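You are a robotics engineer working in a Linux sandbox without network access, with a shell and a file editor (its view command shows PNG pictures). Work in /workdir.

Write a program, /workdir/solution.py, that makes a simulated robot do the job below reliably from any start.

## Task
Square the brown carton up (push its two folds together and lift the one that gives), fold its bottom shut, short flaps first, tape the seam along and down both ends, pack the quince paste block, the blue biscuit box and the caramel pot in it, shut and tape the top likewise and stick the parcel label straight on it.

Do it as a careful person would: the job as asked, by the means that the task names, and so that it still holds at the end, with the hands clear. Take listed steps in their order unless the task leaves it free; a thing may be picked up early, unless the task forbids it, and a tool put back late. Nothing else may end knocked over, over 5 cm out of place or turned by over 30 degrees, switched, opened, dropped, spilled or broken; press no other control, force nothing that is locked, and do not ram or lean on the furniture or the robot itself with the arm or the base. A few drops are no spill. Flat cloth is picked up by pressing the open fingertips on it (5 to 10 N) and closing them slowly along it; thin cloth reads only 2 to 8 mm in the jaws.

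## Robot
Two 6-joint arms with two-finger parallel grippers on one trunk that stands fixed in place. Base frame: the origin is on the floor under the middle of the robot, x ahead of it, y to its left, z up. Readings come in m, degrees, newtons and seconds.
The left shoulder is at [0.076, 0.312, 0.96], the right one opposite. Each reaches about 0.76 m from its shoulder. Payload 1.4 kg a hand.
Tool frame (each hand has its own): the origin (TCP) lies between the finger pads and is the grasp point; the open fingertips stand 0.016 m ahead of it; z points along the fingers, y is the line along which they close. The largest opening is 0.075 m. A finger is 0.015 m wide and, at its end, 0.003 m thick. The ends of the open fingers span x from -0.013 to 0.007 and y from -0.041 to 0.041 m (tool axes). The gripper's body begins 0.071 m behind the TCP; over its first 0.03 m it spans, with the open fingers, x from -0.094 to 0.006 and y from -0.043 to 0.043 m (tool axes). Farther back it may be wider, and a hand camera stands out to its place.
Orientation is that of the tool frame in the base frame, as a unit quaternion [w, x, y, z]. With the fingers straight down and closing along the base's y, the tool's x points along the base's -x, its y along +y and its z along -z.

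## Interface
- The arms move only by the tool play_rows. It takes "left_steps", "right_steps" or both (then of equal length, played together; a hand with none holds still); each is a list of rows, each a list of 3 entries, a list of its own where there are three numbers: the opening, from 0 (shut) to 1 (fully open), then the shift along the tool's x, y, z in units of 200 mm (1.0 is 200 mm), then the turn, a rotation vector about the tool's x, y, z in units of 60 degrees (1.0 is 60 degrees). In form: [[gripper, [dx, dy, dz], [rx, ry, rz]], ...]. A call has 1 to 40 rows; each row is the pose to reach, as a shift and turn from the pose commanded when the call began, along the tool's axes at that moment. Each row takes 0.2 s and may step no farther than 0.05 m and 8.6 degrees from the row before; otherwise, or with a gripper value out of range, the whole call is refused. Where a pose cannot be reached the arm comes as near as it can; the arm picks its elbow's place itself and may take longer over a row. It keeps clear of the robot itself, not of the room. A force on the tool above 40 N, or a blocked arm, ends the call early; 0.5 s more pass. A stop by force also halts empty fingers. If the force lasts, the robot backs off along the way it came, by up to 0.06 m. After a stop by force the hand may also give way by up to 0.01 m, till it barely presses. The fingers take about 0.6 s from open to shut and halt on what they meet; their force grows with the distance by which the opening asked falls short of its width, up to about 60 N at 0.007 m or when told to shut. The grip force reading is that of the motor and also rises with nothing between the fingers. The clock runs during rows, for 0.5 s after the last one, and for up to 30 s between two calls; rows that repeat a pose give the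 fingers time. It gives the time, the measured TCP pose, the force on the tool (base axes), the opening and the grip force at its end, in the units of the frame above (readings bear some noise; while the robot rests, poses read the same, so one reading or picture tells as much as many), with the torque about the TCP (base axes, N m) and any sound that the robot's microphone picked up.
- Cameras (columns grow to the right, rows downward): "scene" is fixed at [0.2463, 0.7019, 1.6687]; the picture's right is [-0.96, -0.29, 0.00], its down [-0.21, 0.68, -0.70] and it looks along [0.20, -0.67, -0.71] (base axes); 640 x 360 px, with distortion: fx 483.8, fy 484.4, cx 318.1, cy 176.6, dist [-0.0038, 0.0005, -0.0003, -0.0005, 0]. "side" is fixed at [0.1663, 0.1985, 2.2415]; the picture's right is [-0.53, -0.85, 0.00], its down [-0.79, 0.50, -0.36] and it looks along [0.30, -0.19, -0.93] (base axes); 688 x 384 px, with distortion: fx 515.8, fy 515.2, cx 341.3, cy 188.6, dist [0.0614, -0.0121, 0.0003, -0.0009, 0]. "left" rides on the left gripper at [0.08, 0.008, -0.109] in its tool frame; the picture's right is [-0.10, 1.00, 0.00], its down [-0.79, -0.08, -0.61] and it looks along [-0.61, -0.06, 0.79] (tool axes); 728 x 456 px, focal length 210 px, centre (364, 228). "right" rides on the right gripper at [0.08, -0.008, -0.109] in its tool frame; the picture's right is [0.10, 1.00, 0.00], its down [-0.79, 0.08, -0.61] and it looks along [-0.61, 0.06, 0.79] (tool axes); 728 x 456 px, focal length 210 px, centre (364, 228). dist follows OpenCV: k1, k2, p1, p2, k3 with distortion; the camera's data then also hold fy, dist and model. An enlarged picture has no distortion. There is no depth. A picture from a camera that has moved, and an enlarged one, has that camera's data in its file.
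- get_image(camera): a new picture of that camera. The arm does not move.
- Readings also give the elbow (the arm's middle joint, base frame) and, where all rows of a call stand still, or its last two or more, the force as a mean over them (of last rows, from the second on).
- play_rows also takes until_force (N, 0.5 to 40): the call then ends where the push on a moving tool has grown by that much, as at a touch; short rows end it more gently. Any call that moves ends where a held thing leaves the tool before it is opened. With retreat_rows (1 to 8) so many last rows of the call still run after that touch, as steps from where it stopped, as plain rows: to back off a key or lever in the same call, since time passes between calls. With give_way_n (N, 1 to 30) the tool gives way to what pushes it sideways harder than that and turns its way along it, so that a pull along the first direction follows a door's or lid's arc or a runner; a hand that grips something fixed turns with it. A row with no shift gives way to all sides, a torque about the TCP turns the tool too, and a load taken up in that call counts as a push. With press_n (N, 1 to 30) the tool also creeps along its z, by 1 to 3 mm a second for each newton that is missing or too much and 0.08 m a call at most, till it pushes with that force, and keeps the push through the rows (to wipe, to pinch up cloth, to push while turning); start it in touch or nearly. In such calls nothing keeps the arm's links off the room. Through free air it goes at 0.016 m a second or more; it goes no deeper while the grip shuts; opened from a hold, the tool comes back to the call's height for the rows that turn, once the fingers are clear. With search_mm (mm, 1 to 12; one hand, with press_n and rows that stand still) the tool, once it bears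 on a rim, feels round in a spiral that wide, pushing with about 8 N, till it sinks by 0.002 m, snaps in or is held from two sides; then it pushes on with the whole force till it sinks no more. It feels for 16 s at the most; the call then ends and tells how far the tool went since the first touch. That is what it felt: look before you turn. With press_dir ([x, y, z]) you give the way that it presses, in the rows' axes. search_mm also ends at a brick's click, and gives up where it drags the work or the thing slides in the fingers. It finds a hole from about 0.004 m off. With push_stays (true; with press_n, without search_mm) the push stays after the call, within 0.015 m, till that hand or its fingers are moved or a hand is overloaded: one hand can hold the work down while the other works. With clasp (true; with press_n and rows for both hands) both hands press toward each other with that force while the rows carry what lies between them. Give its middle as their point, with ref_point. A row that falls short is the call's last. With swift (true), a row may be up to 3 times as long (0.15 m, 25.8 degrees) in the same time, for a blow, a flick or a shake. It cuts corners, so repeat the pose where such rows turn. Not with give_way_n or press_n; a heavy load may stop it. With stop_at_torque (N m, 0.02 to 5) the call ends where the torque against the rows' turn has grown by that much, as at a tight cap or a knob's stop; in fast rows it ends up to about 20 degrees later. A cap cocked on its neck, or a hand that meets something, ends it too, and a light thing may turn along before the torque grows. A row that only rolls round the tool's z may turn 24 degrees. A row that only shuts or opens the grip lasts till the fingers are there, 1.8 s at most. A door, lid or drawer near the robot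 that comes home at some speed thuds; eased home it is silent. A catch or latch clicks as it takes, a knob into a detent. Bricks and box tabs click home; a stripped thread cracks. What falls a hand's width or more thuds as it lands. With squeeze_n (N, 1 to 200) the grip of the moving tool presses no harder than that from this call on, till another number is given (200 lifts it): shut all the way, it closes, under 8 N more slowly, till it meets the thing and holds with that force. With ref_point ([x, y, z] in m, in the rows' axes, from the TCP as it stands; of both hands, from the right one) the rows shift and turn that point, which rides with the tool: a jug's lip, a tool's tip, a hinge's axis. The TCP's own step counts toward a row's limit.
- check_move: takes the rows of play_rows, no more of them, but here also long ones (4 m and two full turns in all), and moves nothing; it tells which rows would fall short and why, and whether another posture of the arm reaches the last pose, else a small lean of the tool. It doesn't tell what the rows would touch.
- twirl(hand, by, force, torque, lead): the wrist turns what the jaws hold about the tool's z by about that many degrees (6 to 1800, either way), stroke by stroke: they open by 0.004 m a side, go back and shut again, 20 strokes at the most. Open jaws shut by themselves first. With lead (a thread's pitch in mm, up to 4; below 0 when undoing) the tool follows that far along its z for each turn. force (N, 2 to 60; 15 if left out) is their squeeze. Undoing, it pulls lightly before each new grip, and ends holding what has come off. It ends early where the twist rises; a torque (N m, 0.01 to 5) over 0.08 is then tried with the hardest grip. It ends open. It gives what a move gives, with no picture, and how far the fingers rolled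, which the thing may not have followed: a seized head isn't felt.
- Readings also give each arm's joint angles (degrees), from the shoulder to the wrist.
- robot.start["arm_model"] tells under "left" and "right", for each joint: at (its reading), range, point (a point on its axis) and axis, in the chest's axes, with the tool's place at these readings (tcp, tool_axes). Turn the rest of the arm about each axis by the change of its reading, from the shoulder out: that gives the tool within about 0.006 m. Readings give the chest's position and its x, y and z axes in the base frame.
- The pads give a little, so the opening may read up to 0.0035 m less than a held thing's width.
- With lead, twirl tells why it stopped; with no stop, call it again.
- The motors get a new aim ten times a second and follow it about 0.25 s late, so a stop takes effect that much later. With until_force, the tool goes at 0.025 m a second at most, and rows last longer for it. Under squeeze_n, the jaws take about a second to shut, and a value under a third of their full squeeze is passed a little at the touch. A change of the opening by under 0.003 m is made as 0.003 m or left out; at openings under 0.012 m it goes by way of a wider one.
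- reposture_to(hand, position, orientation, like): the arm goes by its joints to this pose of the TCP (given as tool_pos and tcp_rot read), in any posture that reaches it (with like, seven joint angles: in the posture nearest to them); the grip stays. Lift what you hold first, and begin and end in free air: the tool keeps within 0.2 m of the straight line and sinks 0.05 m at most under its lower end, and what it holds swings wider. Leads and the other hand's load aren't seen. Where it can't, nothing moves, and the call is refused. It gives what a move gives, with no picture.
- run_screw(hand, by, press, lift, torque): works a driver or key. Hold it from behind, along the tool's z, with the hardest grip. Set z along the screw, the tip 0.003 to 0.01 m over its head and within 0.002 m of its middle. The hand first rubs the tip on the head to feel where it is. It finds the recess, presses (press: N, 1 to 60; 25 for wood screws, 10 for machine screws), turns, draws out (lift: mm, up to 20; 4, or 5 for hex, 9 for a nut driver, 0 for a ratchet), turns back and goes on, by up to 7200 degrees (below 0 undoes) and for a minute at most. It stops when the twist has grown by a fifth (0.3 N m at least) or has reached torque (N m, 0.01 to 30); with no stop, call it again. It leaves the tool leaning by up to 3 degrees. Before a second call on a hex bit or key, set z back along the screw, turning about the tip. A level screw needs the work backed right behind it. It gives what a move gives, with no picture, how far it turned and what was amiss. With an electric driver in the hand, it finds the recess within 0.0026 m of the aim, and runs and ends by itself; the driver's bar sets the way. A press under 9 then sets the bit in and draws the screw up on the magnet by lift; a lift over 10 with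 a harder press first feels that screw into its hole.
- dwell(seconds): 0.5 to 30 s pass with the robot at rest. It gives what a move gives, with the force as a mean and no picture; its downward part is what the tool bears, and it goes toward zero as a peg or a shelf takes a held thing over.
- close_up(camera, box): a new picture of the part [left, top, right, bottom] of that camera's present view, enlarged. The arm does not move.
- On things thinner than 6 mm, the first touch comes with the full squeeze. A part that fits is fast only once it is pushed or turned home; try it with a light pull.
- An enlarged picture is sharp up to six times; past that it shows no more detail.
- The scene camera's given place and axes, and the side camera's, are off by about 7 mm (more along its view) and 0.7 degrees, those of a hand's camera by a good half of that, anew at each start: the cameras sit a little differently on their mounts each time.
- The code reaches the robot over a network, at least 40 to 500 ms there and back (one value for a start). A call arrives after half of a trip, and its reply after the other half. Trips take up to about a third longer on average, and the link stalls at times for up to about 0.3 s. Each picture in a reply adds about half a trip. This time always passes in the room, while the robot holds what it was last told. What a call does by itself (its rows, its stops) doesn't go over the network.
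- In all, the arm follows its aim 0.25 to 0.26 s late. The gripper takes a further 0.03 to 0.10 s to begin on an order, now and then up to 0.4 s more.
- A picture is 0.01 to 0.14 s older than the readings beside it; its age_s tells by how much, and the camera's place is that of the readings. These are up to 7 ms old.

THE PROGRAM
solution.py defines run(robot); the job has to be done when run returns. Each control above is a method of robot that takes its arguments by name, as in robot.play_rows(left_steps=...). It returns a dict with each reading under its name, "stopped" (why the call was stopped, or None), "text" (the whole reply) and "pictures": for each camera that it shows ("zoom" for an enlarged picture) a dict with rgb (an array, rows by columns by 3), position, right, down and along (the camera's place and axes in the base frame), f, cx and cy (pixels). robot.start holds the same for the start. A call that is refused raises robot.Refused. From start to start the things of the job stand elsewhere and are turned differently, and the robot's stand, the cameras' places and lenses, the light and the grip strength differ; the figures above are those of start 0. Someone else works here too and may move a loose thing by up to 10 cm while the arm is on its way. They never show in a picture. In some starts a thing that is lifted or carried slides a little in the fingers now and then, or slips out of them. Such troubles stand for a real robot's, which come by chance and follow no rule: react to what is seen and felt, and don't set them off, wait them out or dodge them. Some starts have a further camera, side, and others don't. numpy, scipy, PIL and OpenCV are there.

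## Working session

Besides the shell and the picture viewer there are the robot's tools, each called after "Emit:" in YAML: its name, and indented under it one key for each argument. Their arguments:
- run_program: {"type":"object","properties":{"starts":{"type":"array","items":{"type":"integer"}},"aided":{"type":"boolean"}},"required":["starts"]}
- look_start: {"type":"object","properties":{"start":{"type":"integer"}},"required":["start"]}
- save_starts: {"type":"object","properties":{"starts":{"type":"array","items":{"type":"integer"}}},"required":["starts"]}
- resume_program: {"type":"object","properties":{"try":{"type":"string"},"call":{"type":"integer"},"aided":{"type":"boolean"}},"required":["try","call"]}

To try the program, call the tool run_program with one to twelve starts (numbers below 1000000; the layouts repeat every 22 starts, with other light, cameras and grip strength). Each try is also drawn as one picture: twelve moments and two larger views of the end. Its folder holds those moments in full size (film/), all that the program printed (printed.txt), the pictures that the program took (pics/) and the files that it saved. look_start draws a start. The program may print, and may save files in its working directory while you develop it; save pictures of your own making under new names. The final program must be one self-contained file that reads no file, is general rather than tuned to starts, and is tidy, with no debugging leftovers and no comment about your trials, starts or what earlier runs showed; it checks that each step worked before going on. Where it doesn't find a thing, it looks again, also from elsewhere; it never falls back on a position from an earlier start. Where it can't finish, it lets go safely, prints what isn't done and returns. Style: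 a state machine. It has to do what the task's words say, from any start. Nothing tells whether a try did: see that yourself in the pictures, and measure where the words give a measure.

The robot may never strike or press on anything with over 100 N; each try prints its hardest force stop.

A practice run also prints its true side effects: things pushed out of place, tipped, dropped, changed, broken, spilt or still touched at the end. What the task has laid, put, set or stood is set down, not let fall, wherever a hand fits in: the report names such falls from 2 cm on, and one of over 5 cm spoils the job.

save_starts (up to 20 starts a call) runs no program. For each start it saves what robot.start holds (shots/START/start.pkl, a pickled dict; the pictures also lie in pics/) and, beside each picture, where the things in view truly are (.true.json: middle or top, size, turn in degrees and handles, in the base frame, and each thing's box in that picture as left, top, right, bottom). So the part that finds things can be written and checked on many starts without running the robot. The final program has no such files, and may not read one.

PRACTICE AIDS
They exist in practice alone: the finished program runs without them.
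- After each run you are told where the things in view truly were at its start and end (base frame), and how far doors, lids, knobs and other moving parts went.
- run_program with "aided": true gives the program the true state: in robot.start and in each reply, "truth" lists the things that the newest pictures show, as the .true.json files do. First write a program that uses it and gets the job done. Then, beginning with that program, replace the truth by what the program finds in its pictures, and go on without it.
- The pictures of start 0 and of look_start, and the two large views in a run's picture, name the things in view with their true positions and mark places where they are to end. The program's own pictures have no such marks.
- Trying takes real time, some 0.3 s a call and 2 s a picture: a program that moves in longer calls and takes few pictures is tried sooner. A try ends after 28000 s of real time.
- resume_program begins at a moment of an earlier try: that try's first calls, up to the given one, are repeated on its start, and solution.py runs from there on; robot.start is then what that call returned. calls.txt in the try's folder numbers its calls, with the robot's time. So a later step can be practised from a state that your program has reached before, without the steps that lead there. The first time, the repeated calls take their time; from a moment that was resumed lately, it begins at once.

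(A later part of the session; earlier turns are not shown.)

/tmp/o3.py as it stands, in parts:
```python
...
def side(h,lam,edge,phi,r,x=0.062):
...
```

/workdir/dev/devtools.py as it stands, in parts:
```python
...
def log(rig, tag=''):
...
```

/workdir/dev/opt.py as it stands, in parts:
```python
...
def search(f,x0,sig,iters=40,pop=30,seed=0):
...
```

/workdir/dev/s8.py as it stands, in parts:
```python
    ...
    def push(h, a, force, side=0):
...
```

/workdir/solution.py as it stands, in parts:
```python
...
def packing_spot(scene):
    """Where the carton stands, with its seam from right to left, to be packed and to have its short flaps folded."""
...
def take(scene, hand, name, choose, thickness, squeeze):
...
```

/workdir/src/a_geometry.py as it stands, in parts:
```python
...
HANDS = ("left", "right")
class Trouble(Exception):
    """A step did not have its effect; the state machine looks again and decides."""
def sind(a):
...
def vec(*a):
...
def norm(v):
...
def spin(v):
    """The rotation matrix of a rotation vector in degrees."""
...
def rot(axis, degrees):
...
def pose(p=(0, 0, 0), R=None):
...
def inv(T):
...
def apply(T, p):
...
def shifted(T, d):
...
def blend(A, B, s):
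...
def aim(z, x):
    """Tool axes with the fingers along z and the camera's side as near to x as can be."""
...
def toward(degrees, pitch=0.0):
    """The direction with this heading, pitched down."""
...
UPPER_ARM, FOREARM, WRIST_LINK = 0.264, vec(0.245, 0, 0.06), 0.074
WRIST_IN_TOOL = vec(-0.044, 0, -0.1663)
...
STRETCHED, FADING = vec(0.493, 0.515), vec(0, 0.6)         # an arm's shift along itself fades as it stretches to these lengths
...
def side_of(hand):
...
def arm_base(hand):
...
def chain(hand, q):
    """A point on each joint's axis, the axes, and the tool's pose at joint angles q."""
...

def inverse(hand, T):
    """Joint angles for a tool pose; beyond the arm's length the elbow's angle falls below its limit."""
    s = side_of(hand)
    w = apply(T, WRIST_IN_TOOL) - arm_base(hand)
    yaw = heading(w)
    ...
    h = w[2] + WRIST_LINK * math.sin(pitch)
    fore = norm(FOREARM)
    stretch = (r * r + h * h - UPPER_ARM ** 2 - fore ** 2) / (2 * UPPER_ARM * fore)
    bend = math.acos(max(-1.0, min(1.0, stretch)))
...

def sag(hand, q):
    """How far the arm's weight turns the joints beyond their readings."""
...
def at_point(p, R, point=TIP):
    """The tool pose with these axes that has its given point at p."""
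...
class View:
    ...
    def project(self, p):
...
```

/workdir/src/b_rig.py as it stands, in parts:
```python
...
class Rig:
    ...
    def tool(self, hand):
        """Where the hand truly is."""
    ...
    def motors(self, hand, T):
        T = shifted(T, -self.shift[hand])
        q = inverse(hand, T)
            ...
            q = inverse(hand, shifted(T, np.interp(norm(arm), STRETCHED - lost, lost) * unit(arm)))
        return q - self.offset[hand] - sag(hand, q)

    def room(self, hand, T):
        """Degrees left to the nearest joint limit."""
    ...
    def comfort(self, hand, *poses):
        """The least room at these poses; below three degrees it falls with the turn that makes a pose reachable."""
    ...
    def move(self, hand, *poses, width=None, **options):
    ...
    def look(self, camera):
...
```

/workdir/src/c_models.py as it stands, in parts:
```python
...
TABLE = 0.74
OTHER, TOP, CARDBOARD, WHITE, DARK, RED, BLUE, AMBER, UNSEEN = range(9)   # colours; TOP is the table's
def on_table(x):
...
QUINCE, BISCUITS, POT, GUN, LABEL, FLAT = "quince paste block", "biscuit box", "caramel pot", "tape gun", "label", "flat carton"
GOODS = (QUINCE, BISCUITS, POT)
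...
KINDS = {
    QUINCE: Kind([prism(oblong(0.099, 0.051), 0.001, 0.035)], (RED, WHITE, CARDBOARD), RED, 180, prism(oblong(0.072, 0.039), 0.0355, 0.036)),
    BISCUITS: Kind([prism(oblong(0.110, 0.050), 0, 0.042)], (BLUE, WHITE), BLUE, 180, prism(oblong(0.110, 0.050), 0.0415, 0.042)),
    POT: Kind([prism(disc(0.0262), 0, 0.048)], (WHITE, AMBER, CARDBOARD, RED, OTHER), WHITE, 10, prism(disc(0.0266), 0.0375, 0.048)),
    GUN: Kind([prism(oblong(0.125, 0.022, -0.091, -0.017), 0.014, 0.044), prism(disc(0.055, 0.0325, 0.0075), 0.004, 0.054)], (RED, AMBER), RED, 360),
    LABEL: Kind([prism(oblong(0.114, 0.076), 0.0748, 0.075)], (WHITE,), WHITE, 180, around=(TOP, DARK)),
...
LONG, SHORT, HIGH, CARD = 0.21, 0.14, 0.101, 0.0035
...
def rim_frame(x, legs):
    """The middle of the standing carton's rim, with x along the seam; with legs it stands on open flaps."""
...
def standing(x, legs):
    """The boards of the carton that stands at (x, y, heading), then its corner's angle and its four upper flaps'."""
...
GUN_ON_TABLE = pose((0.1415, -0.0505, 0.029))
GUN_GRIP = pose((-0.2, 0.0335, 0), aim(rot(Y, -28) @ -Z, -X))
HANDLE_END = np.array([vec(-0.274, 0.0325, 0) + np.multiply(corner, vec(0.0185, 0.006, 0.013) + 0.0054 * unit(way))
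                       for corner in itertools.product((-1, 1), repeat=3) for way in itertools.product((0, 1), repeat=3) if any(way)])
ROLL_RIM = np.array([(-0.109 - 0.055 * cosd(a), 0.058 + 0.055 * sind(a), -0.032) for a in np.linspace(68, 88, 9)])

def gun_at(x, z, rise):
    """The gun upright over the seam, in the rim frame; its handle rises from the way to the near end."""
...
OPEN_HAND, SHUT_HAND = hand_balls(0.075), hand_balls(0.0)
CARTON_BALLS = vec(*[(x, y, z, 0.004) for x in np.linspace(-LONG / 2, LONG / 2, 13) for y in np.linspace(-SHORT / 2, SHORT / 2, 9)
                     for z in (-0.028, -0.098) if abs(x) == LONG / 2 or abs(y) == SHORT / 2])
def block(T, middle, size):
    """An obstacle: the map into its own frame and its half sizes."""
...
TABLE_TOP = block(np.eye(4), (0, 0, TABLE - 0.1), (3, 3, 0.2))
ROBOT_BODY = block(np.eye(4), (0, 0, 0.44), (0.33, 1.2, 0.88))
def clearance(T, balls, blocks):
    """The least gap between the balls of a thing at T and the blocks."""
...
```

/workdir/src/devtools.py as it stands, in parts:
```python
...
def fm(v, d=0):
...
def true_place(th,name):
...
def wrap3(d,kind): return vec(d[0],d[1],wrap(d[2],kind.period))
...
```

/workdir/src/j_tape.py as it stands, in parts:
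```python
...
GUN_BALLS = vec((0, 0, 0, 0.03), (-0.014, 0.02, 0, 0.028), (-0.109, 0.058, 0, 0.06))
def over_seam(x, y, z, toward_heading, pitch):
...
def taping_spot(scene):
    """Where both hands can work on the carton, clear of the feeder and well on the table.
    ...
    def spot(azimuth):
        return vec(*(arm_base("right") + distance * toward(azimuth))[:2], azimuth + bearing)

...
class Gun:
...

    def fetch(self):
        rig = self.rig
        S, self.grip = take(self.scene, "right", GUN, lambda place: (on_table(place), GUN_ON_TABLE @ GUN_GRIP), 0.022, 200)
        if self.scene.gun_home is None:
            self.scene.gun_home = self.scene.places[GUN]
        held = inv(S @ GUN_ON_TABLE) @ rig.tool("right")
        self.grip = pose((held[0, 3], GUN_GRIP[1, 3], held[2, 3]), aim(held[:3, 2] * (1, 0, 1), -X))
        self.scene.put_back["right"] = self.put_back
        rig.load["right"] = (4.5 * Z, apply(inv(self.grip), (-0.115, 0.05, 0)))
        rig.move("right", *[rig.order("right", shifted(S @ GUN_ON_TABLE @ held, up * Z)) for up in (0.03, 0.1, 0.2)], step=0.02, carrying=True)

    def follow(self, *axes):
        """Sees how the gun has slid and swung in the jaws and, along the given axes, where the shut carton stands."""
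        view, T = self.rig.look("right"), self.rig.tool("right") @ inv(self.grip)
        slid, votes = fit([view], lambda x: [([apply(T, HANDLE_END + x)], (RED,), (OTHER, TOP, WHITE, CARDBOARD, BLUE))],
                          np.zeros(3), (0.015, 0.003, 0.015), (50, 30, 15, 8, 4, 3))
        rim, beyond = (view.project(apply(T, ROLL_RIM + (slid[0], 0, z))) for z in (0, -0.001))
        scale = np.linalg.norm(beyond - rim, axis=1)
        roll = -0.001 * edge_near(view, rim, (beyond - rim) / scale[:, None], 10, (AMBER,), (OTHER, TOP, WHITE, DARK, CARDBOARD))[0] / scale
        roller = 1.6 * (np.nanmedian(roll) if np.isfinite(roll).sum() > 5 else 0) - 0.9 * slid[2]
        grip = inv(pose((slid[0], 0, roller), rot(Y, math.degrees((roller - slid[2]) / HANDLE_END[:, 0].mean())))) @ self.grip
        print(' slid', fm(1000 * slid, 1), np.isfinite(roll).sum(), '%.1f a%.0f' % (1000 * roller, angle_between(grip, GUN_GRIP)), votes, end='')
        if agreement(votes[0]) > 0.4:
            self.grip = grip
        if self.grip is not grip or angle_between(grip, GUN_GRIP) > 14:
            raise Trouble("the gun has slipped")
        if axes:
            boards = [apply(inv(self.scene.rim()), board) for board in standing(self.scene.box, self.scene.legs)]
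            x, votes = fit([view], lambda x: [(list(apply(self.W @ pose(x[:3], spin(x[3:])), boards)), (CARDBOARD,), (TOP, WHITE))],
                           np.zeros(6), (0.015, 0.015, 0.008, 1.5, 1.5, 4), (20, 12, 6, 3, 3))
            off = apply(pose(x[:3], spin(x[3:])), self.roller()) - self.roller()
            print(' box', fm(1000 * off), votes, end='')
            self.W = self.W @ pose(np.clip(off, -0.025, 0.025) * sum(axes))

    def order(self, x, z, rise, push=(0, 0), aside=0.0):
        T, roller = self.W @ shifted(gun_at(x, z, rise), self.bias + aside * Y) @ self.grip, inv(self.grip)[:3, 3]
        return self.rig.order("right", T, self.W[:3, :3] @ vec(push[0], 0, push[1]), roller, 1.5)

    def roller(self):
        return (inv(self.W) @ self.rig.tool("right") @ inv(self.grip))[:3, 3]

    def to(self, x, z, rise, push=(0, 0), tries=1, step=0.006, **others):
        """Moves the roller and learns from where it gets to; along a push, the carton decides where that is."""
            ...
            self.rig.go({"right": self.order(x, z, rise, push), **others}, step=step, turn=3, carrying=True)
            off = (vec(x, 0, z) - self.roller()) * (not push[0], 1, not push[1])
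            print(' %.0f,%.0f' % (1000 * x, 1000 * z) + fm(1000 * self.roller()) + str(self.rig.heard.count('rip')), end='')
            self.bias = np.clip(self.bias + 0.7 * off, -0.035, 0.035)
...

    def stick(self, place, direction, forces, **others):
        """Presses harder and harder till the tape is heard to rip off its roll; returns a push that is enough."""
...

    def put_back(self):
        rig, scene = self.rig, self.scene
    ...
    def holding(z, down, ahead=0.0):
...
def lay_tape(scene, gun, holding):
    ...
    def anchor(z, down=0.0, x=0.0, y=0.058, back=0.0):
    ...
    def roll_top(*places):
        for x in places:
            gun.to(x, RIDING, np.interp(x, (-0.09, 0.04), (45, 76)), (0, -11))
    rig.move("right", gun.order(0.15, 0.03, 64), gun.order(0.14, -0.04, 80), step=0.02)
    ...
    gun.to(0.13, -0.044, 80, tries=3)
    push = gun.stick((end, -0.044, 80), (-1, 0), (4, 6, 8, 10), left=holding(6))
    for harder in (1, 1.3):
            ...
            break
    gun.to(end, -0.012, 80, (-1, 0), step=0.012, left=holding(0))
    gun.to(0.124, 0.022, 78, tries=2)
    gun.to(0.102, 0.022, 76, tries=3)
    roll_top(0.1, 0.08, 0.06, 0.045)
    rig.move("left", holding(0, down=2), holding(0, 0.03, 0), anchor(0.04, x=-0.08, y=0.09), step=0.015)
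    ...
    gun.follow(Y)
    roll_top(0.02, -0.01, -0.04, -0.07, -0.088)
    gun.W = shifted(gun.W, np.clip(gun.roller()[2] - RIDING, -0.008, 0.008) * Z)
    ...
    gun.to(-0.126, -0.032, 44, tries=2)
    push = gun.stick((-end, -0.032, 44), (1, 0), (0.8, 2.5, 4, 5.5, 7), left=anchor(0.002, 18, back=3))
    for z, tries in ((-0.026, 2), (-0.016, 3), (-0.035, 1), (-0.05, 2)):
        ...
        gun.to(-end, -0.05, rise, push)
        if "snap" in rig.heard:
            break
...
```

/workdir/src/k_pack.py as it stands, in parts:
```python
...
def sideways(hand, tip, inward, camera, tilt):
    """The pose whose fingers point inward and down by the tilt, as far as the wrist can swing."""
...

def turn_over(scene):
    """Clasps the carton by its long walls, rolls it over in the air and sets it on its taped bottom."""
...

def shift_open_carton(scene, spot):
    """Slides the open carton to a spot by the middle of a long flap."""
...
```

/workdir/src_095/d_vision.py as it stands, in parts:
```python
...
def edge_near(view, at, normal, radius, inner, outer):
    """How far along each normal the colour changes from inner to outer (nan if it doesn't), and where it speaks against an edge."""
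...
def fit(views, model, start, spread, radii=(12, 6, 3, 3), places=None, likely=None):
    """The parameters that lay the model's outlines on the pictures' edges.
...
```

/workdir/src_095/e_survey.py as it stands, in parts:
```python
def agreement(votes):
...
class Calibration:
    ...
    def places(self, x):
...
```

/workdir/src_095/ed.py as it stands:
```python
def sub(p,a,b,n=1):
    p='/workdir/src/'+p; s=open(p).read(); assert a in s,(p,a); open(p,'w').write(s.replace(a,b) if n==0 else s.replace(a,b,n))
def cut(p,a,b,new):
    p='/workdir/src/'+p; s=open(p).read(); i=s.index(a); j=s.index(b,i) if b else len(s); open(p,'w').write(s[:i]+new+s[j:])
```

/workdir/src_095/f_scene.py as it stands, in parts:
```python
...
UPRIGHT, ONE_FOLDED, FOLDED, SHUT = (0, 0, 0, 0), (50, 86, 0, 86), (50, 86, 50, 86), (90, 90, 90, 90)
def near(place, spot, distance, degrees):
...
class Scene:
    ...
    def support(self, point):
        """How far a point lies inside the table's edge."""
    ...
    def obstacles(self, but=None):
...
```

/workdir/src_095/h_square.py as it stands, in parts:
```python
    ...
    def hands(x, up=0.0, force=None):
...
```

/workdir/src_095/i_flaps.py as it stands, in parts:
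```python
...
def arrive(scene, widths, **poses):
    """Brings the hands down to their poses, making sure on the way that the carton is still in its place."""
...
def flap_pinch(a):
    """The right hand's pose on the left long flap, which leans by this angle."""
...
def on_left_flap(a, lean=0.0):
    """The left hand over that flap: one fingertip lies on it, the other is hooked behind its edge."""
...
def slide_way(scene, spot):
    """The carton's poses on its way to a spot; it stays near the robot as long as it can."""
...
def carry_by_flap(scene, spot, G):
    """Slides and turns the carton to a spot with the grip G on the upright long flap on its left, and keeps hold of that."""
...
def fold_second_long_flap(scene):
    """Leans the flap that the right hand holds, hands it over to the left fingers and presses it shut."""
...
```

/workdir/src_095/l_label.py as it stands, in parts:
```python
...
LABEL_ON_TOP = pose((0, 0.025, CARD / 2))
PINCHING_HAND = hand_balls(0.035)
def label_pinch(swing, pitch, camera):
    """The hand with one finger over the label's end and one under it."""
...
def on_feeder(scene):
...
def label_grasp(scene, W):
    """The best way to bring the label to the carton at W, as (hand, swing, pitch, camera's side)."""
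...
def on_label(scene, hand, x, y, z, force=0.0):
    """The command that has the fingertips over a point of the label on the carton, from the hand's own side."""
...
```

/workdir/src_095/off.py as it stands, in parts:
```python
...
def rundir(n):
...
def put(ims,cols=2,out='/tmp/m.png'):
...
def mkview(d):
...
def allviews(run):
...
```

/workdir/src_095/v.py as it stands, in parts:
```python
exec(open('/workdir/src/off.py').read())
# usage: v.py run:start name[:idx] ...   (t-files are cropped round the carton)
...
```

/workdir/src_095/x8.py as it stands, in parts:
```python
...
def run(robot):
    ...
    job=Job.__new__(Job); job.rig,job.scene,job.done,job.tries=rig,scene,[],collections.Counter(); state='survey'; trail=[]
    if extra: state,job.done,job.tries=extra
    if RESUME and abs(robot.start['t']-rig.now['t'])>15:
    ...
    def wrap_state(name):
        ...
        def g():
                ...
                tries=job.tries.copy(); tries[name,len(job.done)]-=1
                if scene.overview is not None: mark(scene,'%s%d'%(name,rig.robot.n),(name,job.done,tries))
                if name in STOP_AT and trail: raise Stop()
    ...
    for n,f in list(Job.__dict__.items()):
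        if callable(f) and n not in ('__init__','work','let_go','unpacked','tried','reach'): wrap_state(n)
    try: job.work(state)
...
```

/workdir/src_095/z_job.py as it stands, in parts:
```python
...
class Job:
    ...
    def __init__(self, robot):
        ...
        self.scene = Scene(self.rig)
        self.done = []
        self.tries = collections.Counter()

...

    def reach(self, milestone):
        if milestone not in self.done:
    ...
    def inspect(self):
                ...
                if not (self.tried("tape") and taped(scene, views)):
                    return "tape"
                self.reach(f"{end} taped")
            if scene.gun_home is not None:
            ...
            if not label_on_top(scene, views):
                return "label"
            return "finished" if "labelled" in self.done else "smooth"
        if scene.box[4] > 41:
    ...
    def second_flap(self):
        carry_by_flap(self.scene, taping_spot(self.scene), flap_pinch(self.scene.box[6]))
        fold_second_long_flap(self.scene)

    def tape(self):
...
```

View /tmp/m.png

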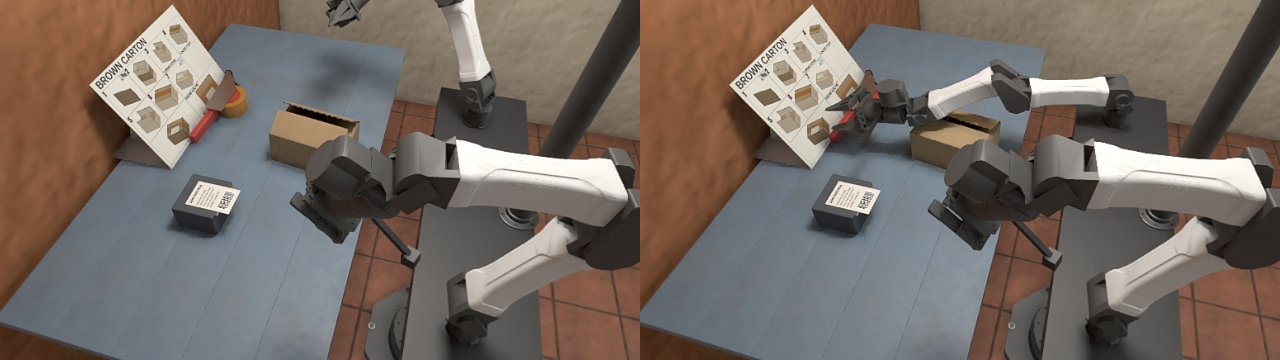

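```bash
cd /workdir/src && PYTHONPATH=. python3 - <<'E'
from ed import *
# exact inverse of the fading shift
sub('a_geometry.py','def inverse(hand, T):','def inverse(hand, T, shift=np.zeros(3)):')
sub('a_geometry.py','''    """Joint angles for a tool pose; beyond''','''    """Joint angles for a tool pose, with the arm's foot shifted; beyond''')
sub('a_geometry.py','w = apply(T, WRIST_IN_TOOL) - arm_base(hand)','w = apply(T, WRIST_IN_TOOL) - arm_base(hand) - shift')
sub('a_geometry.py','''    fore = norm(FOREARM)
    stretch = (r * r + h * h - UPPER_ARM ** 2''','''    fore, length = norm(FOREARM), math.hypot(r, h)
    lost = FADING * (shift @ (r * toward(yaw) + h * Z)) / length
    length += np.interp(length, STRETCHED - lost, lost)
    stretch = (length ** 2 - UPPER_ARM ** 2''')
cut('b_rig.py','''        T = shifted(T, -self.shift[hand])''','''        return q - self.offset[hand] - sag(hand, q)''','''        q = inverse(hand, T, self.shift[hand])
''')
sub('c_models.py','-0.032) for a in np.linspace(68, 88, 9)]','-0.0215) for a in np.linspace(25, 50, 9)]')
sub('j_tape.py','(arm_base("right") + distance * toward(azimuth))','(arm_base("right") + rig.shift["right"] + distance * toward(azimuth))')
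cut('j_tape.py','    def fetch(self):','    def order(self, x, z','''    def fetch(self):
        rig, scene, G = self.rig, self.scene, GUN_ON_TABLE @ GUN_GRIP
        take(scene, "right", GUN, lambda place: (on_table(place), G) if rig.comfort("right", on_table(place) @ G) > -40 else None, 0.022, 200)
        if scene.gun_home is None:
            scene.gun_home = scene.places[GUN]
        scene.put_back["right"] = self.put_back
        rig.load["right"] = (4.5 * Z, apply(inv(GUN_GRIP), (-0.115, 0.05, 0)))
        rig.move("right", *[rig.order("right", shifted(rig.tool("right"), up * Z)) for up in (0.03, 0.1, 0.2)], step=0.02, carrying=True)
        self.follow()

    def follow(self, *axes):
        """Sees how the gun has slid and swung in the jaws and, along the given axes, where the shut carton stands."""
        view, T = self.rig.look("right"), self.rig.tool("right") @ inv(GUN_GRIP)
        slid, votes = fit([view], lambda x: [([apply(T, HANDLE_END + x)], (RED,), (OTHER, TOP, WHITE, CARDBOARD, BLUE))],
                          np.zeros(3), (0.015, 0.003, 0.015), (50, 30, 15, 8, 4, 3))
        rim, beyond = (view.project(apply(T, ROLL_RIM + (slid[0], 0, z))) for z in (0, -0.001))
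        scale = np.linalg.norm(beyond - rim, axis=1)
        roll = -0.001 * edge_near(view, rim, (beyond - rim) / scale[:, None], 18, (AMBER,), (OTHER, TOP, WHITE, CARDBOARD))[0] / scale
        roller = 1.8 * (np.nanmedian(roll) if np.isfinite(roll).sum() > 4 else 0) - 0.95 * slid[2]
        swing = math.degrees((roller - slid[2]) / HANDLE_END[:, 0].mean())
        print(' slid', fm(1000 * slid, 1), np.isfinite(roll).sum(), '%.1f a%.0f' % (1000 * roller, swing), votes, end='')
        if agreement(votes[0]) < 0.4:
            raise Trouble("the gun has slipped")
        self.grip = inv(pose((slid[0], 0, roller), rot(Y, swing))) @ GUN_GRIP
        if abs(swing) > 15:
            raise Trouble("the gun has swung in the jaws")
        if axes:
            self.sight(view, sum(axes))

    def sight(self, view, axes):
        boards = apply(inv(self.scene.rim()), standing(self.scene.box, self.scene.legs))
        x, votes = fit([view], lambda x: [(list(apply(self.W @ pose(x[:3], spin(x[3:])), boards)), (CARDBOARD,), (TOP, WHITE))],
                       np.zeros(6), (0.015, 0.015, 0.008, 1.5, 1.5, 4), (20, 12, 6, 3, 3))
        off = apply(pose(x[:3], spin(x[3:])), self.roller()) - self.roller()
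        print(' box', fm(1000 * off), votes, end='')
        if norm(off) > 0.03:
            raise Trouble("the carton has moved")
        self.W = self.W @ pose(off * axes)

''')
sub('j_tape.py','''            off = (vec(x, 0, z) - self.roller()) * (not push[0], 1, not push[1])
''','''            off = vec(x, 0, z) - self.roller()
            if off[::2] @ np.sign(push) < -0.014:
                raise Trouble("the carton gives way under the roller")
            off *= (not push[0], 1, not push[1])
''')
cut('j_tape.py','    def stick(self, place','    def put_back(self):','''    def tape_wall(self, x, heights, rise, forces, **others):
        """Presses ever harder on an end wall till the tape is heard to rip off its roll, then rolls it on through the heights."""
        before, inward = self.rig.heard.count("rip"), vec(-np.sign(x), 0)
        for force in forces:
            self.to(x, heights[0], rise, force * inward, **others)
            if self.rig.heard.count("rip") > before or self.mending and force >= 4:
                break
        else:
            raise Trouble("the tape doesn't stick")
        for more in (1.5, 2.5):
            for z in heights:
                self.to(x, z, rise, np.clip(force + more, 4, forces[-1]) * inward, tries=3)
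            if self.mending or self.rig.heard.count("rip") > before + 2:
                break

''')
cut('j_tape.py','    push = gun.stick((end,','    gun.to(end, -0.012, 80, (-1, 0)','''    gun.tape_wall(end, (-0.044, -0.03, -0.014), 80, (4, 6, 8), left=holding(6))
    gun.W = gun.W @ pose((gun.roller()[0] - end) / 2 * X)
''')
sub('j_tape.py','''    gun.to(0.102, 0.022, 76, tries=3)
    roll_top(0.1, 0.08,''','''    gun.to(0.097, 0.022, 76, tries=3)
    roll_top(0.095, 0.08,''')
sub('j_tape.py','np.interp(x, (-0.09, 0.04), (45, 76))','np.interp(x, (-0.09, 0.02, 0.045, 0.08), (45, 71, 82, 76))')
sub('j_tape.py','-0.07, -0.088)','-0.07, -0.089)')
cut('j_tape.py','    push = gun.stick((-end,','        if "snap" in rig.heard','''    gun.tape_wall(-end, (-0.032, -0.016, -0.035, -0.05), 44, (0.8, 2.5, 4, 5.5, 7), left=anchor(0.002, 18, back=3))
    rig.heard = []
    for rise in (52, 58, 64, 70):
        gun.to(-end, -0.05, rise, (4.5, 0))
''')
E
cat l_label.py; cd ../runs; for s in 56 46 40; do echo == $s; awk '/MARK label/{c++} c>=1' 097_start$s/log.txt | grep -v "^$\|^ T:\|  box\|out of reach\|letting" | cut -c1-200 | head -24; done
```

```text
# ================================================================ the label
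# In the label's own frame, whose x runs from the end that overhangs the feeder to the other.

LABEL_ON_TOP = pose((0, 0.025, CARD / 2))
PINCHING_HAND = hand_balls(0.035)


def label_pinch(swing, pitch, camera):
    """The hand with one finger over the label's end and one under it."""
    return at_point((-0.041, 0, 0), aim(toward(swing, pitch), camera * toward(swing + 90)))


def on_feeder(scene):
    place = scene.places[LABEL]
    return placed(place[0], place[1], TABLE + 0.075, wrap(place[2], 180))


def label_grasp(scene, W):
    """The best way to bring the label to the carton at W, as (hand, swing, pitch, camera's side)."""
    rig, L, ways = scene.rig, on_feeder(scene), []
    carton = [block(W, (0, 0, -HIGH / 2), (LONG + 2 * CARD, SHORT + 2 * CARD, HIGH + CARD))]
    for hand, swing, pitch, camera in itertools.product(HANDS, range(-40, 41, 10), (10, 20, 30, 40), (1, -1)):
        P = L @ label_pinch(swing, pitch, camera)
        room = min(rig.room(hand, T) for T in (P, W @ LABEL_ON_TOP @ label_pinch(swing, 15, camera)))
        if room > 0:
            gap = min(clearance(P @ pose(-back * Z), PINCHING_HAND, carton + [TABLE_TOP]) for back in (0, 0.02, 0.04))
            ways.append((min(room, 1000 * gap - 5, 12 - abs(swing) / 8 - pitch / 10), hand, swing, pitch, camera))
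    if not ways:
        raise Trouble("the label is out of reach")
    return max(ways)[1:]


def on_label(scene, hand, x, y, z, force=0.0):
    """The command that has the fingertips over a point of the label on the carton, from the hand's own side."""
    return scene.rig.order(hand, scene.rim() @ LABEL_ON_TOP @ over_seam(x, y, z, -70 * side_of(hand), 55), -force * Z, STRAIGHT_EDGE)


def stick_label(scene):
    """One hand draws the label off its feeder and lays it on the carton; the other presses it down."""
    rig, W = scene.rig, scene.rim() @ LABEL_ON_TOP
    hand, swing, pitch, camera = label_grasp(scene, scene.rim())
    other, L, G = HANDS[hand == "left"], on_feeder(scene), label_pinch(swing, pitch, camera)

    def holding(frame, x, z, pitch=pitch):
        return rig.eased(hand, frame @ shifted(label_pinch(swing, pitch, camera), vec(x, 0, z)))

    def pressing(z, force=0.0, aside=0.0):
        return on_label(scene, other, 0.026, aside * side_of(other), z, force)
    before = L @ G @ pose(-0.04 * Z)
    rig.travel({hand: 0.035}, **{hand: [rig.eased(hand, shifted(before, up * Z)) for up in (0.14, 0.07)]})
    scene.confirm(LABEL, hand)
    rig.move(hand, before, step=0.02)
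    rig.settle(**{hand: before})
    rig.move(hand, L @ G, step=0.01)
    rig.settle(**{hand: L @ G})
    rig.jaws(20, **{hand: 0})
    rig.move(hand, holding(L, -0.004, 0.012), holding(L, -0.02, 0.045), holding(L, -0.04, 0.135), step=0.012, carrying=True)
    rig.move(hand, holding(W, 0.012, 0.11, 10), holding(W, 0.012, 0.07, 10), carrying=True)
    rig.settle(**{hand: holding(W, 0.012, 0.07, 10)})
    if refine([rig.zoom(scene.overview, L[:3, 3], 0.12)], LABEL, scene.places[LABEL])[1] > 0.6:
        raise Trouble("the label is still on its feeder")
    rig.move(hand, holding(W, 0.008, 0.035, 10), holding(W, 0, 0.012, 15), step=0.006)
    rig.settle(**{hand: holding(W, 0, 0.012, 15)})
    rig.travel({other: 0.03}, **{other: [pressing(0.1), pressing(0.03)]})
    rig.settle(**{other: pressing(0.03)})
    rig.move(other, pressing(0), pressing(0, 8), step=0.008)
    rig.jaws(**{hand: 0.012})
    rig.move(hand, holding(W, -0.02, 0.012, 15), holding(W, -0.05, 0.018, 15), holding(W, -0.06, 0.1, 15), step=0.008)
    rig.move(other, pressing(0.012), pressing(0.05), pressing(0.13, aside=0.14), step=0.015)
    scene.home(hand)


def smooth_label(scene):
    """Presses the label on all over."""
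    rig = scene.rig
    rig.travel({"left": 0.03}, left=[on_label(scene, "left", 0, 0, z) for z in (0.12, 0.04)])
    scene.confirm_carton(["left"])
    rig.move("left", *[on_label(scene, "left", x, y, z, force) for x, y in ((-0.028, 0), (-0.028, 0.022), (0.026, 0.022), (0.026, -0.022), (-0.028, -0.022))
                       for z, force in ((0.014, 0), (0, 8), (0.014, 0))], on_label(scene, "left", 0, 0, 0.08), step=0.01)


def label_on_top(scene, views):
    """Whether the pictures show the label on the carton."""
    W, sheet = scene.rim() @ LABEL_ON_TOP, KINDS[LABEL].bodies[0]
    x, votes = fit(views, lambda x: [([apply(W @ placed(x[0], x[1], -0.075, x[2]), sheet)], (WHITE,), (CARDBOARD, AMBER, OTHER))],
                   np.zeros(3), (0.02, 0.02, 15), (20, 12, 6, 3))
    print('   label', fm(x * (1000, 1000, 1), 1), '%.2f' % agreement(votes[0]))
    return agreement(votes[0]) > 0.6
== 56
MARK label494 t961
   at trouble L p(338,272,1060) e(1,-1,-1) 0.7d F(0,-0,1) o0.0 | R p(568,-146,923) e(-2,2,2) 0.6d F(2,0,2) o34.8
label: the label has moved
   label (17.3,-5.6,2.1) 0.00
   true label (120,147,-28) yaw35 tilt 0 (-28,-27)
MARK label509 t983
   confirm label (0,0,0)
   at trouble L p(336,273,1064) e(-1,1,2) 0.3d F(1,0,1) o15.0 | R p(585,-166,909) e(-0,0,-0) 0.0d F(-0,-0,-2) o0.0
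label: stopped in row 10 (right hand): the held thing left the tool; the commanded pose is now the measured one
   label (11.0,-10.8,-1.9) 0.00
   true label (83,139,-25) yaw40 tilt 1 (-28,-22)
MARK label530 t1016
   at trouble L p(338,271,1063) e(1,-2,2) 0.5d F(0,2,0) o30.0 | R p(579,-158,916) e(2,-0,3) 0.4d F(0,0,2) o35.0
label: the label has moved
   label (9.7,-16.6,-3.5) 0.00
   true label (83,139,-25) yaw40 tilt 1 (-28,-22)
MARK label545 t1038
   confirm label (-4,-1,1)
   at trouble L p(337,272,1063) e(0,-0,1) 0.3d F(-0,-0,-0) o45.0 | R p(565,-168,858) e(-0,0,0) 0.0d F(0,-0,-0) o0.0
label: stopped in row 6 (right hand): the held thing left the tool; the commanded pose is now the measured one
   label (12.1,-6.3,0.8) 0.00
   true label (80,140,-27) yaw38 tilt 2 (-28,-25)
MARK label566 t1071
   confirm label (-7,-0,-1)
== 46
MARK label519 t942
   confirm label (6,-0,7)
   at trouble L p(532,-202,866) e(-0,0,0) 0.0d F(-3,4,5) o30.4 | R p(460,-182,861) e(-0,0,2) 0.2d F(0,-1,-0) o0.4
label: the left hand can't get there
   at trouble L p(517,-97,956) e(0,-0,-0) 0.0d F(5,-7,2) o45.2 | R p(488,-207,879) e(0,-0,-0) 0.0d F(-2,1,-0) o15.6
inspect: the left hand can't get there
   [551 play_rows] the right forearm leant on something, up to 30 N | stopped in row 1 (right hand): the force on the tool passed its limit at 83 N (the readings are from after the stop) (forearm on t
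   [554 play_rows] the right forearm leant on something, up to 8 N
   label (4.2,-5.4,1.3) 0.91
   true label (5,19,2) yaw2 tilt 0 (2,2)
MARK smooth559 t1002
   confirm (-1,0,-0) 0.76
   label (4.3,-5.3,1.3) 0.91
   true label (4,19,2) yaw2 tilt 0 (2,2)
The job is done.
== 40
MARK label512 t1060
   confirm label (1,-1,0)
   at trouble L p(524,-181,870) e(35,-39,89) 16.1d F(-2,1,10) o29.9 | R p(392,-153,922) e(-0,-0,0) 0.0d F(1,0,-1) o12.2
label: the right hand can't get there
   label (2.0,-11.8,-9.8) 0.91
   true label (2,13,2) yaw-10 tilt 0 (2,2)
MARK smooth544 t1122
   confirm (-0,-1,-1) 0.61
   label (2.0,-11.8,-9.8) 0.91
   true label (2,13,2) yaw-10 tilt 0 (2,2)
The job is done.
```

```bash
cd /workdir/src && cat > /tmp/h.py <<'E'
exec(open('/workdir/src/off.py').read())
import re
for d in sorted(glob.glob('/workdir/runs/09[057]_*')+glob.glob('/workdir/runs/089_*')):
    r=os.path.basename(d).replace('_start',':'); L=open(d+'/log.txt').read(); m=re.search(r'MARK label(\d+)',L)
    if not m: continue
    scene,rig=state(r,'label'+m[1]); D,I=allviews(r); n=min(k for k in D if k>int(m[1])); th=D[n][2]
    e=wrap3(scene.places[LABEL]-true_place(th,LABEL),KINDS[LABEL])*(1000,1000,1)
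    print(r,label_grasp(scene,scene.rim()),'e',fm(e),re.findall(r'confirm label (.*)',L)[:1],re.findall(r'true label (.*?) tilt',L)[-1],'STOP' if 'label: the' in L else '')
E
python3 /tmp/h.py; grep "551 play" ../runs/097_start46/log.txt | cut -c150-400; python3 - <<'E'
exec(open('/workdir/src/off.py').read())
ims=[]
for r,n in (('97:56','t519'),('97:56','t555'),('97:56','t575'),('97:46','t539'),('97:46','t548'),('97:40','t532')):
    V,th=pickle.load(open(rundir(r)+'/'+n+'.pkl','rb')); v=mkview(V[0]); c=np.int32(v.project(vec(.52,-.18,.88)))-(100,75); c=np.maximum(c,0)
    ims.append(cv2.resize(bright(v.rgb)[c[1]:c[1]+150,c[0]:c[0]+200],None,fx=2.2,fy=2.2,interpolation=cv2.INTER_CUBIC))
put(ims,3)
E
```

```text
089:15 ('right', 0, 30, -1) e (-6,3,-0) ['(2,-1,0)'] (2,23,2) yaw0 
089:6 ('right', 0, 10, -1) e (-7,3,0) ['(1,-0,0)'] (-1,22,2) yaw-0 
090:11 ('left', 0, 10, 1) e (-3,5,-0) ['(1,0,-0)'] (1,30,2) yaw-0 
090:16 ('right', 0, 10, -1) e (-6,3,0) ['(1,-0,-0)'] (0,23,3) yaw-1 STOP
090:19 ('right', 0, 10, -1) e (-3,-1,0) ['(0,-1,-0)'] (1,22,2) yaw0 STOP
095:23 ('left', 0, 20, 1) e (-4,5,-0) ['(-0,-0,-0)'] (1,26,2) yaw-0 
095:24 ('right', -20, 30, -1) e (-2,-2,0) ['(0,0,0)'] (-2,21,2) yaw-3 STOP
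095:30 ('left', 0, 10, 1) e (1,-5,0) ['(1,-0,-0)'] (4,30,2) yaw1 
095:39 ('right', 0, 10, -1) e (-4,-5,-0) ['(1,-0,0)'] (0,24,3) yaw-0 
095:43 ('left', 0, 20, 1) e (-1,2,0) ['(-2,1,0)'] (0,27,2) yaw-0 
097:25 ('left', 0, 10, 1) e (-6,1,0) ['(1,0,0)'] (-1,29,2) yaw1 
097:26 ('right', -20, 30, -1) e (-0,-1,-0) ['(1,-1,-0)'] (2,20,2) yaw-2 STOP
097:32 ('right', 0, 10, -1) e (-1,1,0) ['(1,0,0)'] (2,20,3) yaw-0 STOP
097:40 ('right', -10, 40, -1) e (-5,4,0) ['(1,-1,0)'] (2,13,2) yaw-10 STOP
097:42 ('left', 0, 10, 1) e (-0,3,1) ['(0,-0,0)'] (-2,27,2) yaw1 
097:46 ('right', -20, 40, -1) e (-9,-2,-7) ['(6,-0,7)'] (4,19,2) yaw2 STOP
097:52 ('left', 0, 10, 1) e (-2,-0,1) ['(2,0,0)'] (4,25,2) yaw-0 
097:56 ('right', 0, 40, -1) e (-10,4,-14) ['(0,0,0)'] (25,69,-1) yaw67 STOP
the readings are from after the stop) (forearm on the other arm)
```

View /tmp/m.png

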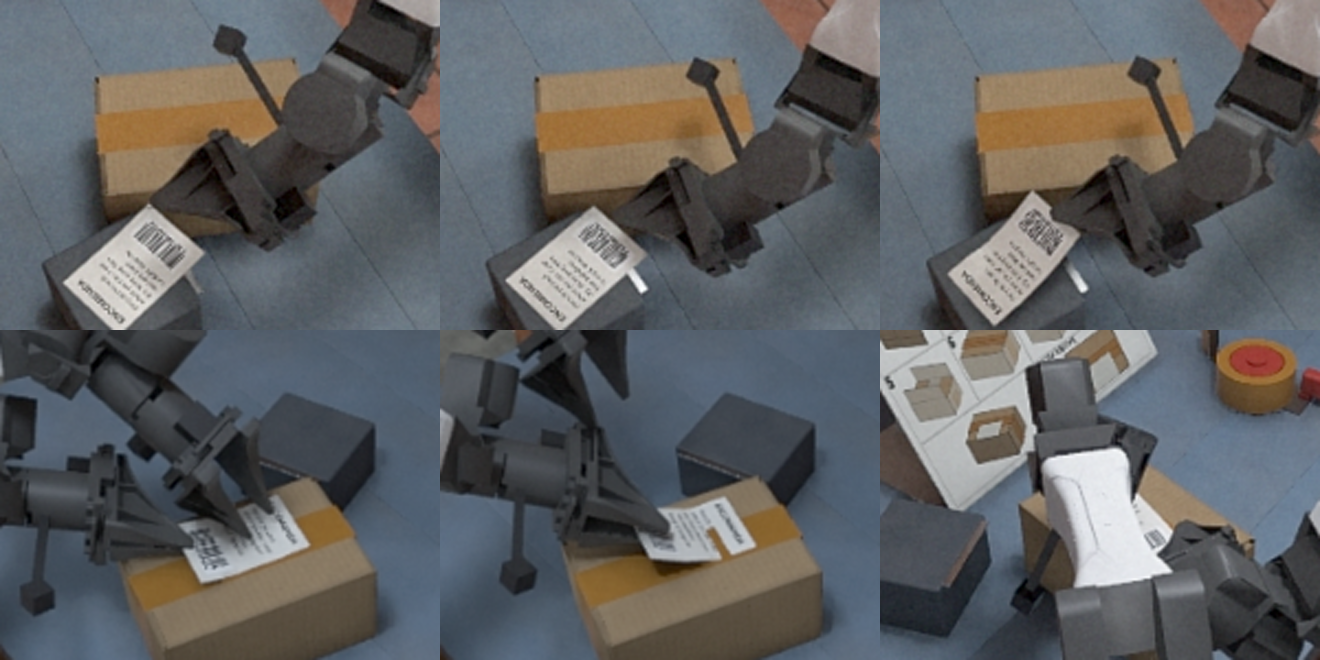

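```bash
cd /workdir/src && PYTHONPATH=. python3 - <<'E'
from ed import *
cut('k_pack.py','def turn_over(scene):','def shift_open_carton','''def clasping(rig, width):
    """What gives both hands' commands for the long walls on either side of a frame F in the carton."""
    def clasp(F, roll, tilt, push=6.0, gap=0.0):
        stage = {}
        for h in HANDS:
            out = side_of(h) * F[:3, 1]
            T = sideways(h, F[:3, 3] + (SHORT / 2 + CARD + gap) * out, -out, F[:3, :3] @ rot(Y, roll) @ X, tilt)
            stage[h] = rig.order(h, shifted(T, abs(T[:3, 1] @ out) * width / 2 * out), push * (0.08 * Z - out))
        return stage
    return clasp


def cramped(rig, stage):
    """Whether the right wrist would come too near to the robot's body."""
    return clearance(pose(chain("right", rig.motors("right", stage["right"]))[0][3]), vec((0, 0, 0, 0.042)), [ROBOT_BODY]) < 0


def turn_over(scene):
    """Clasps the carton by its long walls, rolls it over in the air and sets it on its taped bottom."""
    rig, W, depth, width = scene.rig, scene.rim(), 0.066, 0.045
    clasp, x = clasping(rig, width), packing_spot(scene)[0] + 0.01
    along = next((a for a in (0, 0.007, 0.014, 0.021) if not cramped(rig, clasp(W @ pose((a, 0, -depth)), 0, 7, 0, 0.022))), 0.028)
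    first, high, last = W @ pose((along, 0, -depth)), pose((0.43, 0, TABLE + 0.185)), pose((x - along, -0.07, TABLE + depth + CARD))
    arrive(scene, {h: width for h in HANDS}, **clasp(first, 0, 7, 0, 0.022))
    rig.go(clasp(first, 0, 7, 0), clasp(first, 0, 7), step=0.008)
    rig.go(*[clasp(shifted(blend(first, high, s), 0.015 * sind(180 * s) * Z), 0, 7 - 7 * s) for s in np.linspace(0.1, 1, 10)], step=0.015)
    rig.go(*[clasp(high, roll, 0) for roll in range(10, 181, 10)], turn=6)
    rig.go(*[clasp(blend(high, shifted(last, 0.02 * Z), s), 180, 20 * s) for s in np.linspace(0.2, 1, 5)], step=0.015)
    rig.go(clasp(shifted(last, -0.003 * Z), 180, 20), step=0.006)
    rig.go(clasp(last, 180, 20, 0), clasp(last, 180, 20, 0, 0.025), step=0.008)
    rig.go(clasp(shifted(last, 0.17 * Z), 180, 30, 0, 0.04))
    scene.box, scene.legs = vec(x, -0.07, 0, scene.box[3], *UPRIGHT), False


def shove(scene, spot):
    """Slides the folded carton to a spot between both hands."""
    rig, W, clasp = scene.rig, scene.rim(), clasping(scene.rig, 0.075)
    holds = [pose((along, 0, -0.06 if scene.legs else -0.022)) for along in (0, 0.02, 0.04)]
    hold = next((F for F in holds if not cramped(rig, clasp(W @ F, 90, 50, 0, 0.02))), holds[-1])
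    way = [T @ hold for T in (W, *slide_way(scene, spot))]
    arrive(scene, {h: 0.075 for h in HANDS}, **clasp(way[0], 90, 50, 0, 0.02))
    rig.go(clasp(way[0], 90, 50, 0), *[clasp(F, 90, 50) for F in way], clasp(way[-1], 90, 50, 0), clasp(way[-1], 90, 50, 0, 0.02), step=0.01)
    rig.go(clasp(shifted(way[-1], 0.13 * Z), 90, 50, 0, 0.03))
    scene.box[:3] = spot


''')
cut('l_label.py','def label_pinch(','def on_feeder','''def label_pinch(hand, swing, pitch):
    """The hand with one finger over the label's end and one under it."""
    return at_point((-0.041, 0, 0), aim(toward(swing, pitch), side_of(hand) * toward(swing + 90)))


''')
cut('l_label.py','def label_grasp(','def on_label(','''def label_grasp(scene, spot):
    """How to bring the label to the carton at a spot, as (hand, swing, pitch); the other hand needs the carton on its own side."""
    rig, L, W = scene.rig, on_feeder(scene), rim_frame(spot, False)
    hand, carton = HANDS[int(spot[1] > 0)], block(W, (0, 0, -HIGH / 2), (LONG + 2 * CARD, SHORT + 2 * CARD, HIGH + CARD))
    for swing, pitch in itertools.product((0, 8, -8, 16, -16), (10, 20)):
        P = L @ label_pinch(hand, swing, pitch)
        if (min(rig.room(hand, T) for T in (P, W @ LABEL_ON_TOP @ label_pinch(hand, swing, 15))) > 1
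                and min(clearance(P @ pose(-back * Z), PINCHING_HAND, [carton, TABLE_TOP]) for back in (0, 0.02, 0.04)) > 0.01):
            return hand, swing, pitch
    return None


def labelling_spot(scene):
    """Where the carton leaves room for the hand that takes the label; best where it stands."""
    spots = [scene.box[:3], vec(0.48, -0.21, -10), vec(0.46, 0.14, 8), vec(0.48, 0.19, 10)]
    return next((spot for spot in spots if label_grasp(scene, spot)), spots[-1])


''')
sub('l_label.py','''    hand, swing, pitch, camera = label_grasp(scene, scene.rim())
    other, L, G = HANDS[hand == "left"], on_feeder(scene), label_pinch(swing, pitch, camera)
''','''    way = label_grasp(scene, scene.box)
    if way is None:
        raise Trouble("the label is out of reach")
    hand, swing, pitch = way
    other, L, G = HANDS[hand == "left"], on_feeder(scene), label_pinch(*way)
''')
sub('l_label.py','label_pinch(swing, pitch, camera), vec','label_pinch(hand, swing, pitch), vec')
sub('z_job.py','''                    return "tape"
''','''                    return self.at_spot("tape")
''')
sub('z_job.py','''                return "label"
''','''                self.spot = labelling_spot(scene)
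                return self.at_spot("label")
''')
sub('z_job.py','''    def reach(self, milestone):''','''    def at_spot(self, state):
        """This state, or first the one that brings the folded carton to the spot for it."""
        return state if near(self.scene.box, self.spot, 0.027, 8) or self.tried("shove") > self.tried(state) + 1 else "shove"

    def reach(self, milestone):''')
sub('z_job.py','''        self.done = []
''','''        self.done, self.spot = [], None
''')
sub('z_job.py','''        carry_by_flap(self.scene, taping_spot(self.scene), flap_pinch(self.scene.box[6]))
        fold_second_long_flap(self.scene)
''','''        self.spot = taping_spot(self.scene)
        carry_by_flap(self.scene, self.spot, flap_pinch(self.scene.box[6]))
        fold_second_long_flap(self.scene)

    def shove(self):
        shove(self.scene, self.spot)
''')
sub('x8.py',"if extra: state,job.done,job.tries=extra","job.spot=None\n    if extra: state,job.done,job.tries=extra[:3]; job.spot=extra[3] if len(extra)>3 else None if scene.box is None else scene.box[:3].copy()\n    if 'INSPECT' in TRACE: state='inspect'")
sub('x8.py',"(name,job.done,tries))","(name,job.done,tries,job.spot))")
sub('x8.py',"'tried','reach')","'tried','reach','at_spot')")
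E
cat > /tmp/h.py <<'E'
exec(open('/workdir/src/off.py').read())
for n,(r,mk) in layouts().items():
    scene,rig=state(r,mk)
    for g in GOODS: scene.places.pop(g,None)
    scene.legs=False; scene.box=vec(*packing_spot(scene),90,*ONE_FOLDED)
    import io,contextlib
    with contextlib.redirect_stdout(io.StringIO()): sp=taping_spot(scene)
    W=rim_frame(sp,False); B=scene.obstacles(GUN)
    gaps=[clearance(W@gun_at(.14,-.045,80),GUN_BALLS,B),clearance(W,CARTON_BALLS,B),min(clearance(T,CARTON_BALLS,B) for T in slide_way(scene,sp))]
    scene.box=vec(*sp,90,*SHUT); ls=labelling_spot(scene); out=''
    if norm(ls-sp)>0:
        cl=clasping(rig,.075); way=[T@pose((0,0,-.022)) for T in (W,*slide_way(scene,ls))]
        out='way%.0f'%(1000*min(clearance(T,CARTON_BALLS,B) for T in slide_way(scene,ls)))+' hand%.0f'%(1000*min(clearance(T,OPEN_HAND,scene.obstacles()+[TABLE_TOP]) for F in way for T in cl(F,90,50,0,.02).values()))+' skew%.0f'%max(abs(90-math.degrees(math.acos(T[:3,1]@F[:3,1]))) for F in way for T in cl(F,90,50,0).values())+' sup%.0f'%(1000*scene.support(ls))
    print(n,fm(scene.places[LABEL]*(1000,1000,1)),fm(sp*(1000,1000,1)),fm(1000*vec(*gaps)),'%.0f'%rig.comfort("left", W @ on_left_flap(90), W @ over_seam(-0.055, 0, 0, -12, 50)),label_grasp(scene,ls),fm(ls*(1000,1000,1)) if out else '',out)
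E
python3 /tmp/h.py
```

```text
0 (720,34,-13) (497,-171,-10) (147,116,106) 14 ('left', 0, 10)  
1 (620,193,-29) (501,-176,-10) (261,225,85) 24 ('left', 0, 20)  
2 (656,-115,20) (512,-227,-16) (53,10,8) -16 ('right', 0, 10) (460,140,8) way-7 hand20 skew7 sup156
3 (749,9,-21) (487,-174,-10) (138,124,124) 26 ('left', 0, 10)  
4 (702,-114,11) (507,-191,-12) (20,20,20) 7 ('right', 0, 10) (460,140,8) way20 hand69 skew4 sup109
5 (681,-45,-17) (498,-179,-10) (75,37,37) 10 ('left', 0, 10)  
6 (671,140,28) (494,-176,-10) (236,201,107) 18 ('left', 0, 10)  
7 (701,110,-11) (462,-204,-14) (260,228,114) 26 ('left', 0, 10)  
8 (754,-34,-9) (495,-211,-14) (139,121,88) -2 ('left', 0, 10)  
9 (722,11,25) (505,-221,-16) (178,144,61) -9 ('left', -16, 10)  
10 (641,45,-5) (503,-175,-10) (152,104,38) 17 ('left', 0, 10)  
11 (693,44,-10) (481,-179,-10) (160,126,88) 29 ('left', 0, 10)  
12 (653,-145,2) (442,-66,6) (12,38,37) 61 ('right', 0, 10) (460,140,8) way37 hand76 skew2 sup156
13 (670,108,-0) (495,-181,-10) (219,176,85) 16 ('left', 0, 10)  
14 (662,12,-0) (501,-186,-12) (136,87,53) 20 ('left', 0, 10)  
15 (702,-78,-0) (492,-179,-10) (44,36,36) 25 ('right', 0, 10) (460,140,8) way39 hand73 skew2 sup117
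16 (709,13,0) (504,-187,-12) (141,102,97) 12 ('left', 0, 10)  
17 (666,63,-3) (489,-178,-10) (174,130,66) 25 ('left', 0, 10)  
18 (660,-81,18) (493,-204,-14) (60,23,23) 0 ('right', 0, 10) (460,140,8) way-4 hand42 skew4 sup166
19 (612,109,0) (468,-179,-10) (218,170,33) 38 ('left', 0, 10)  
20 (630,52,-23) (500,-173,-10) (134,101,31) 21 ('left', 0, 10)  
21 (667,188,-10) (486,-179,-10) (287,258,117) 28 ('left', 0, 10)  
```

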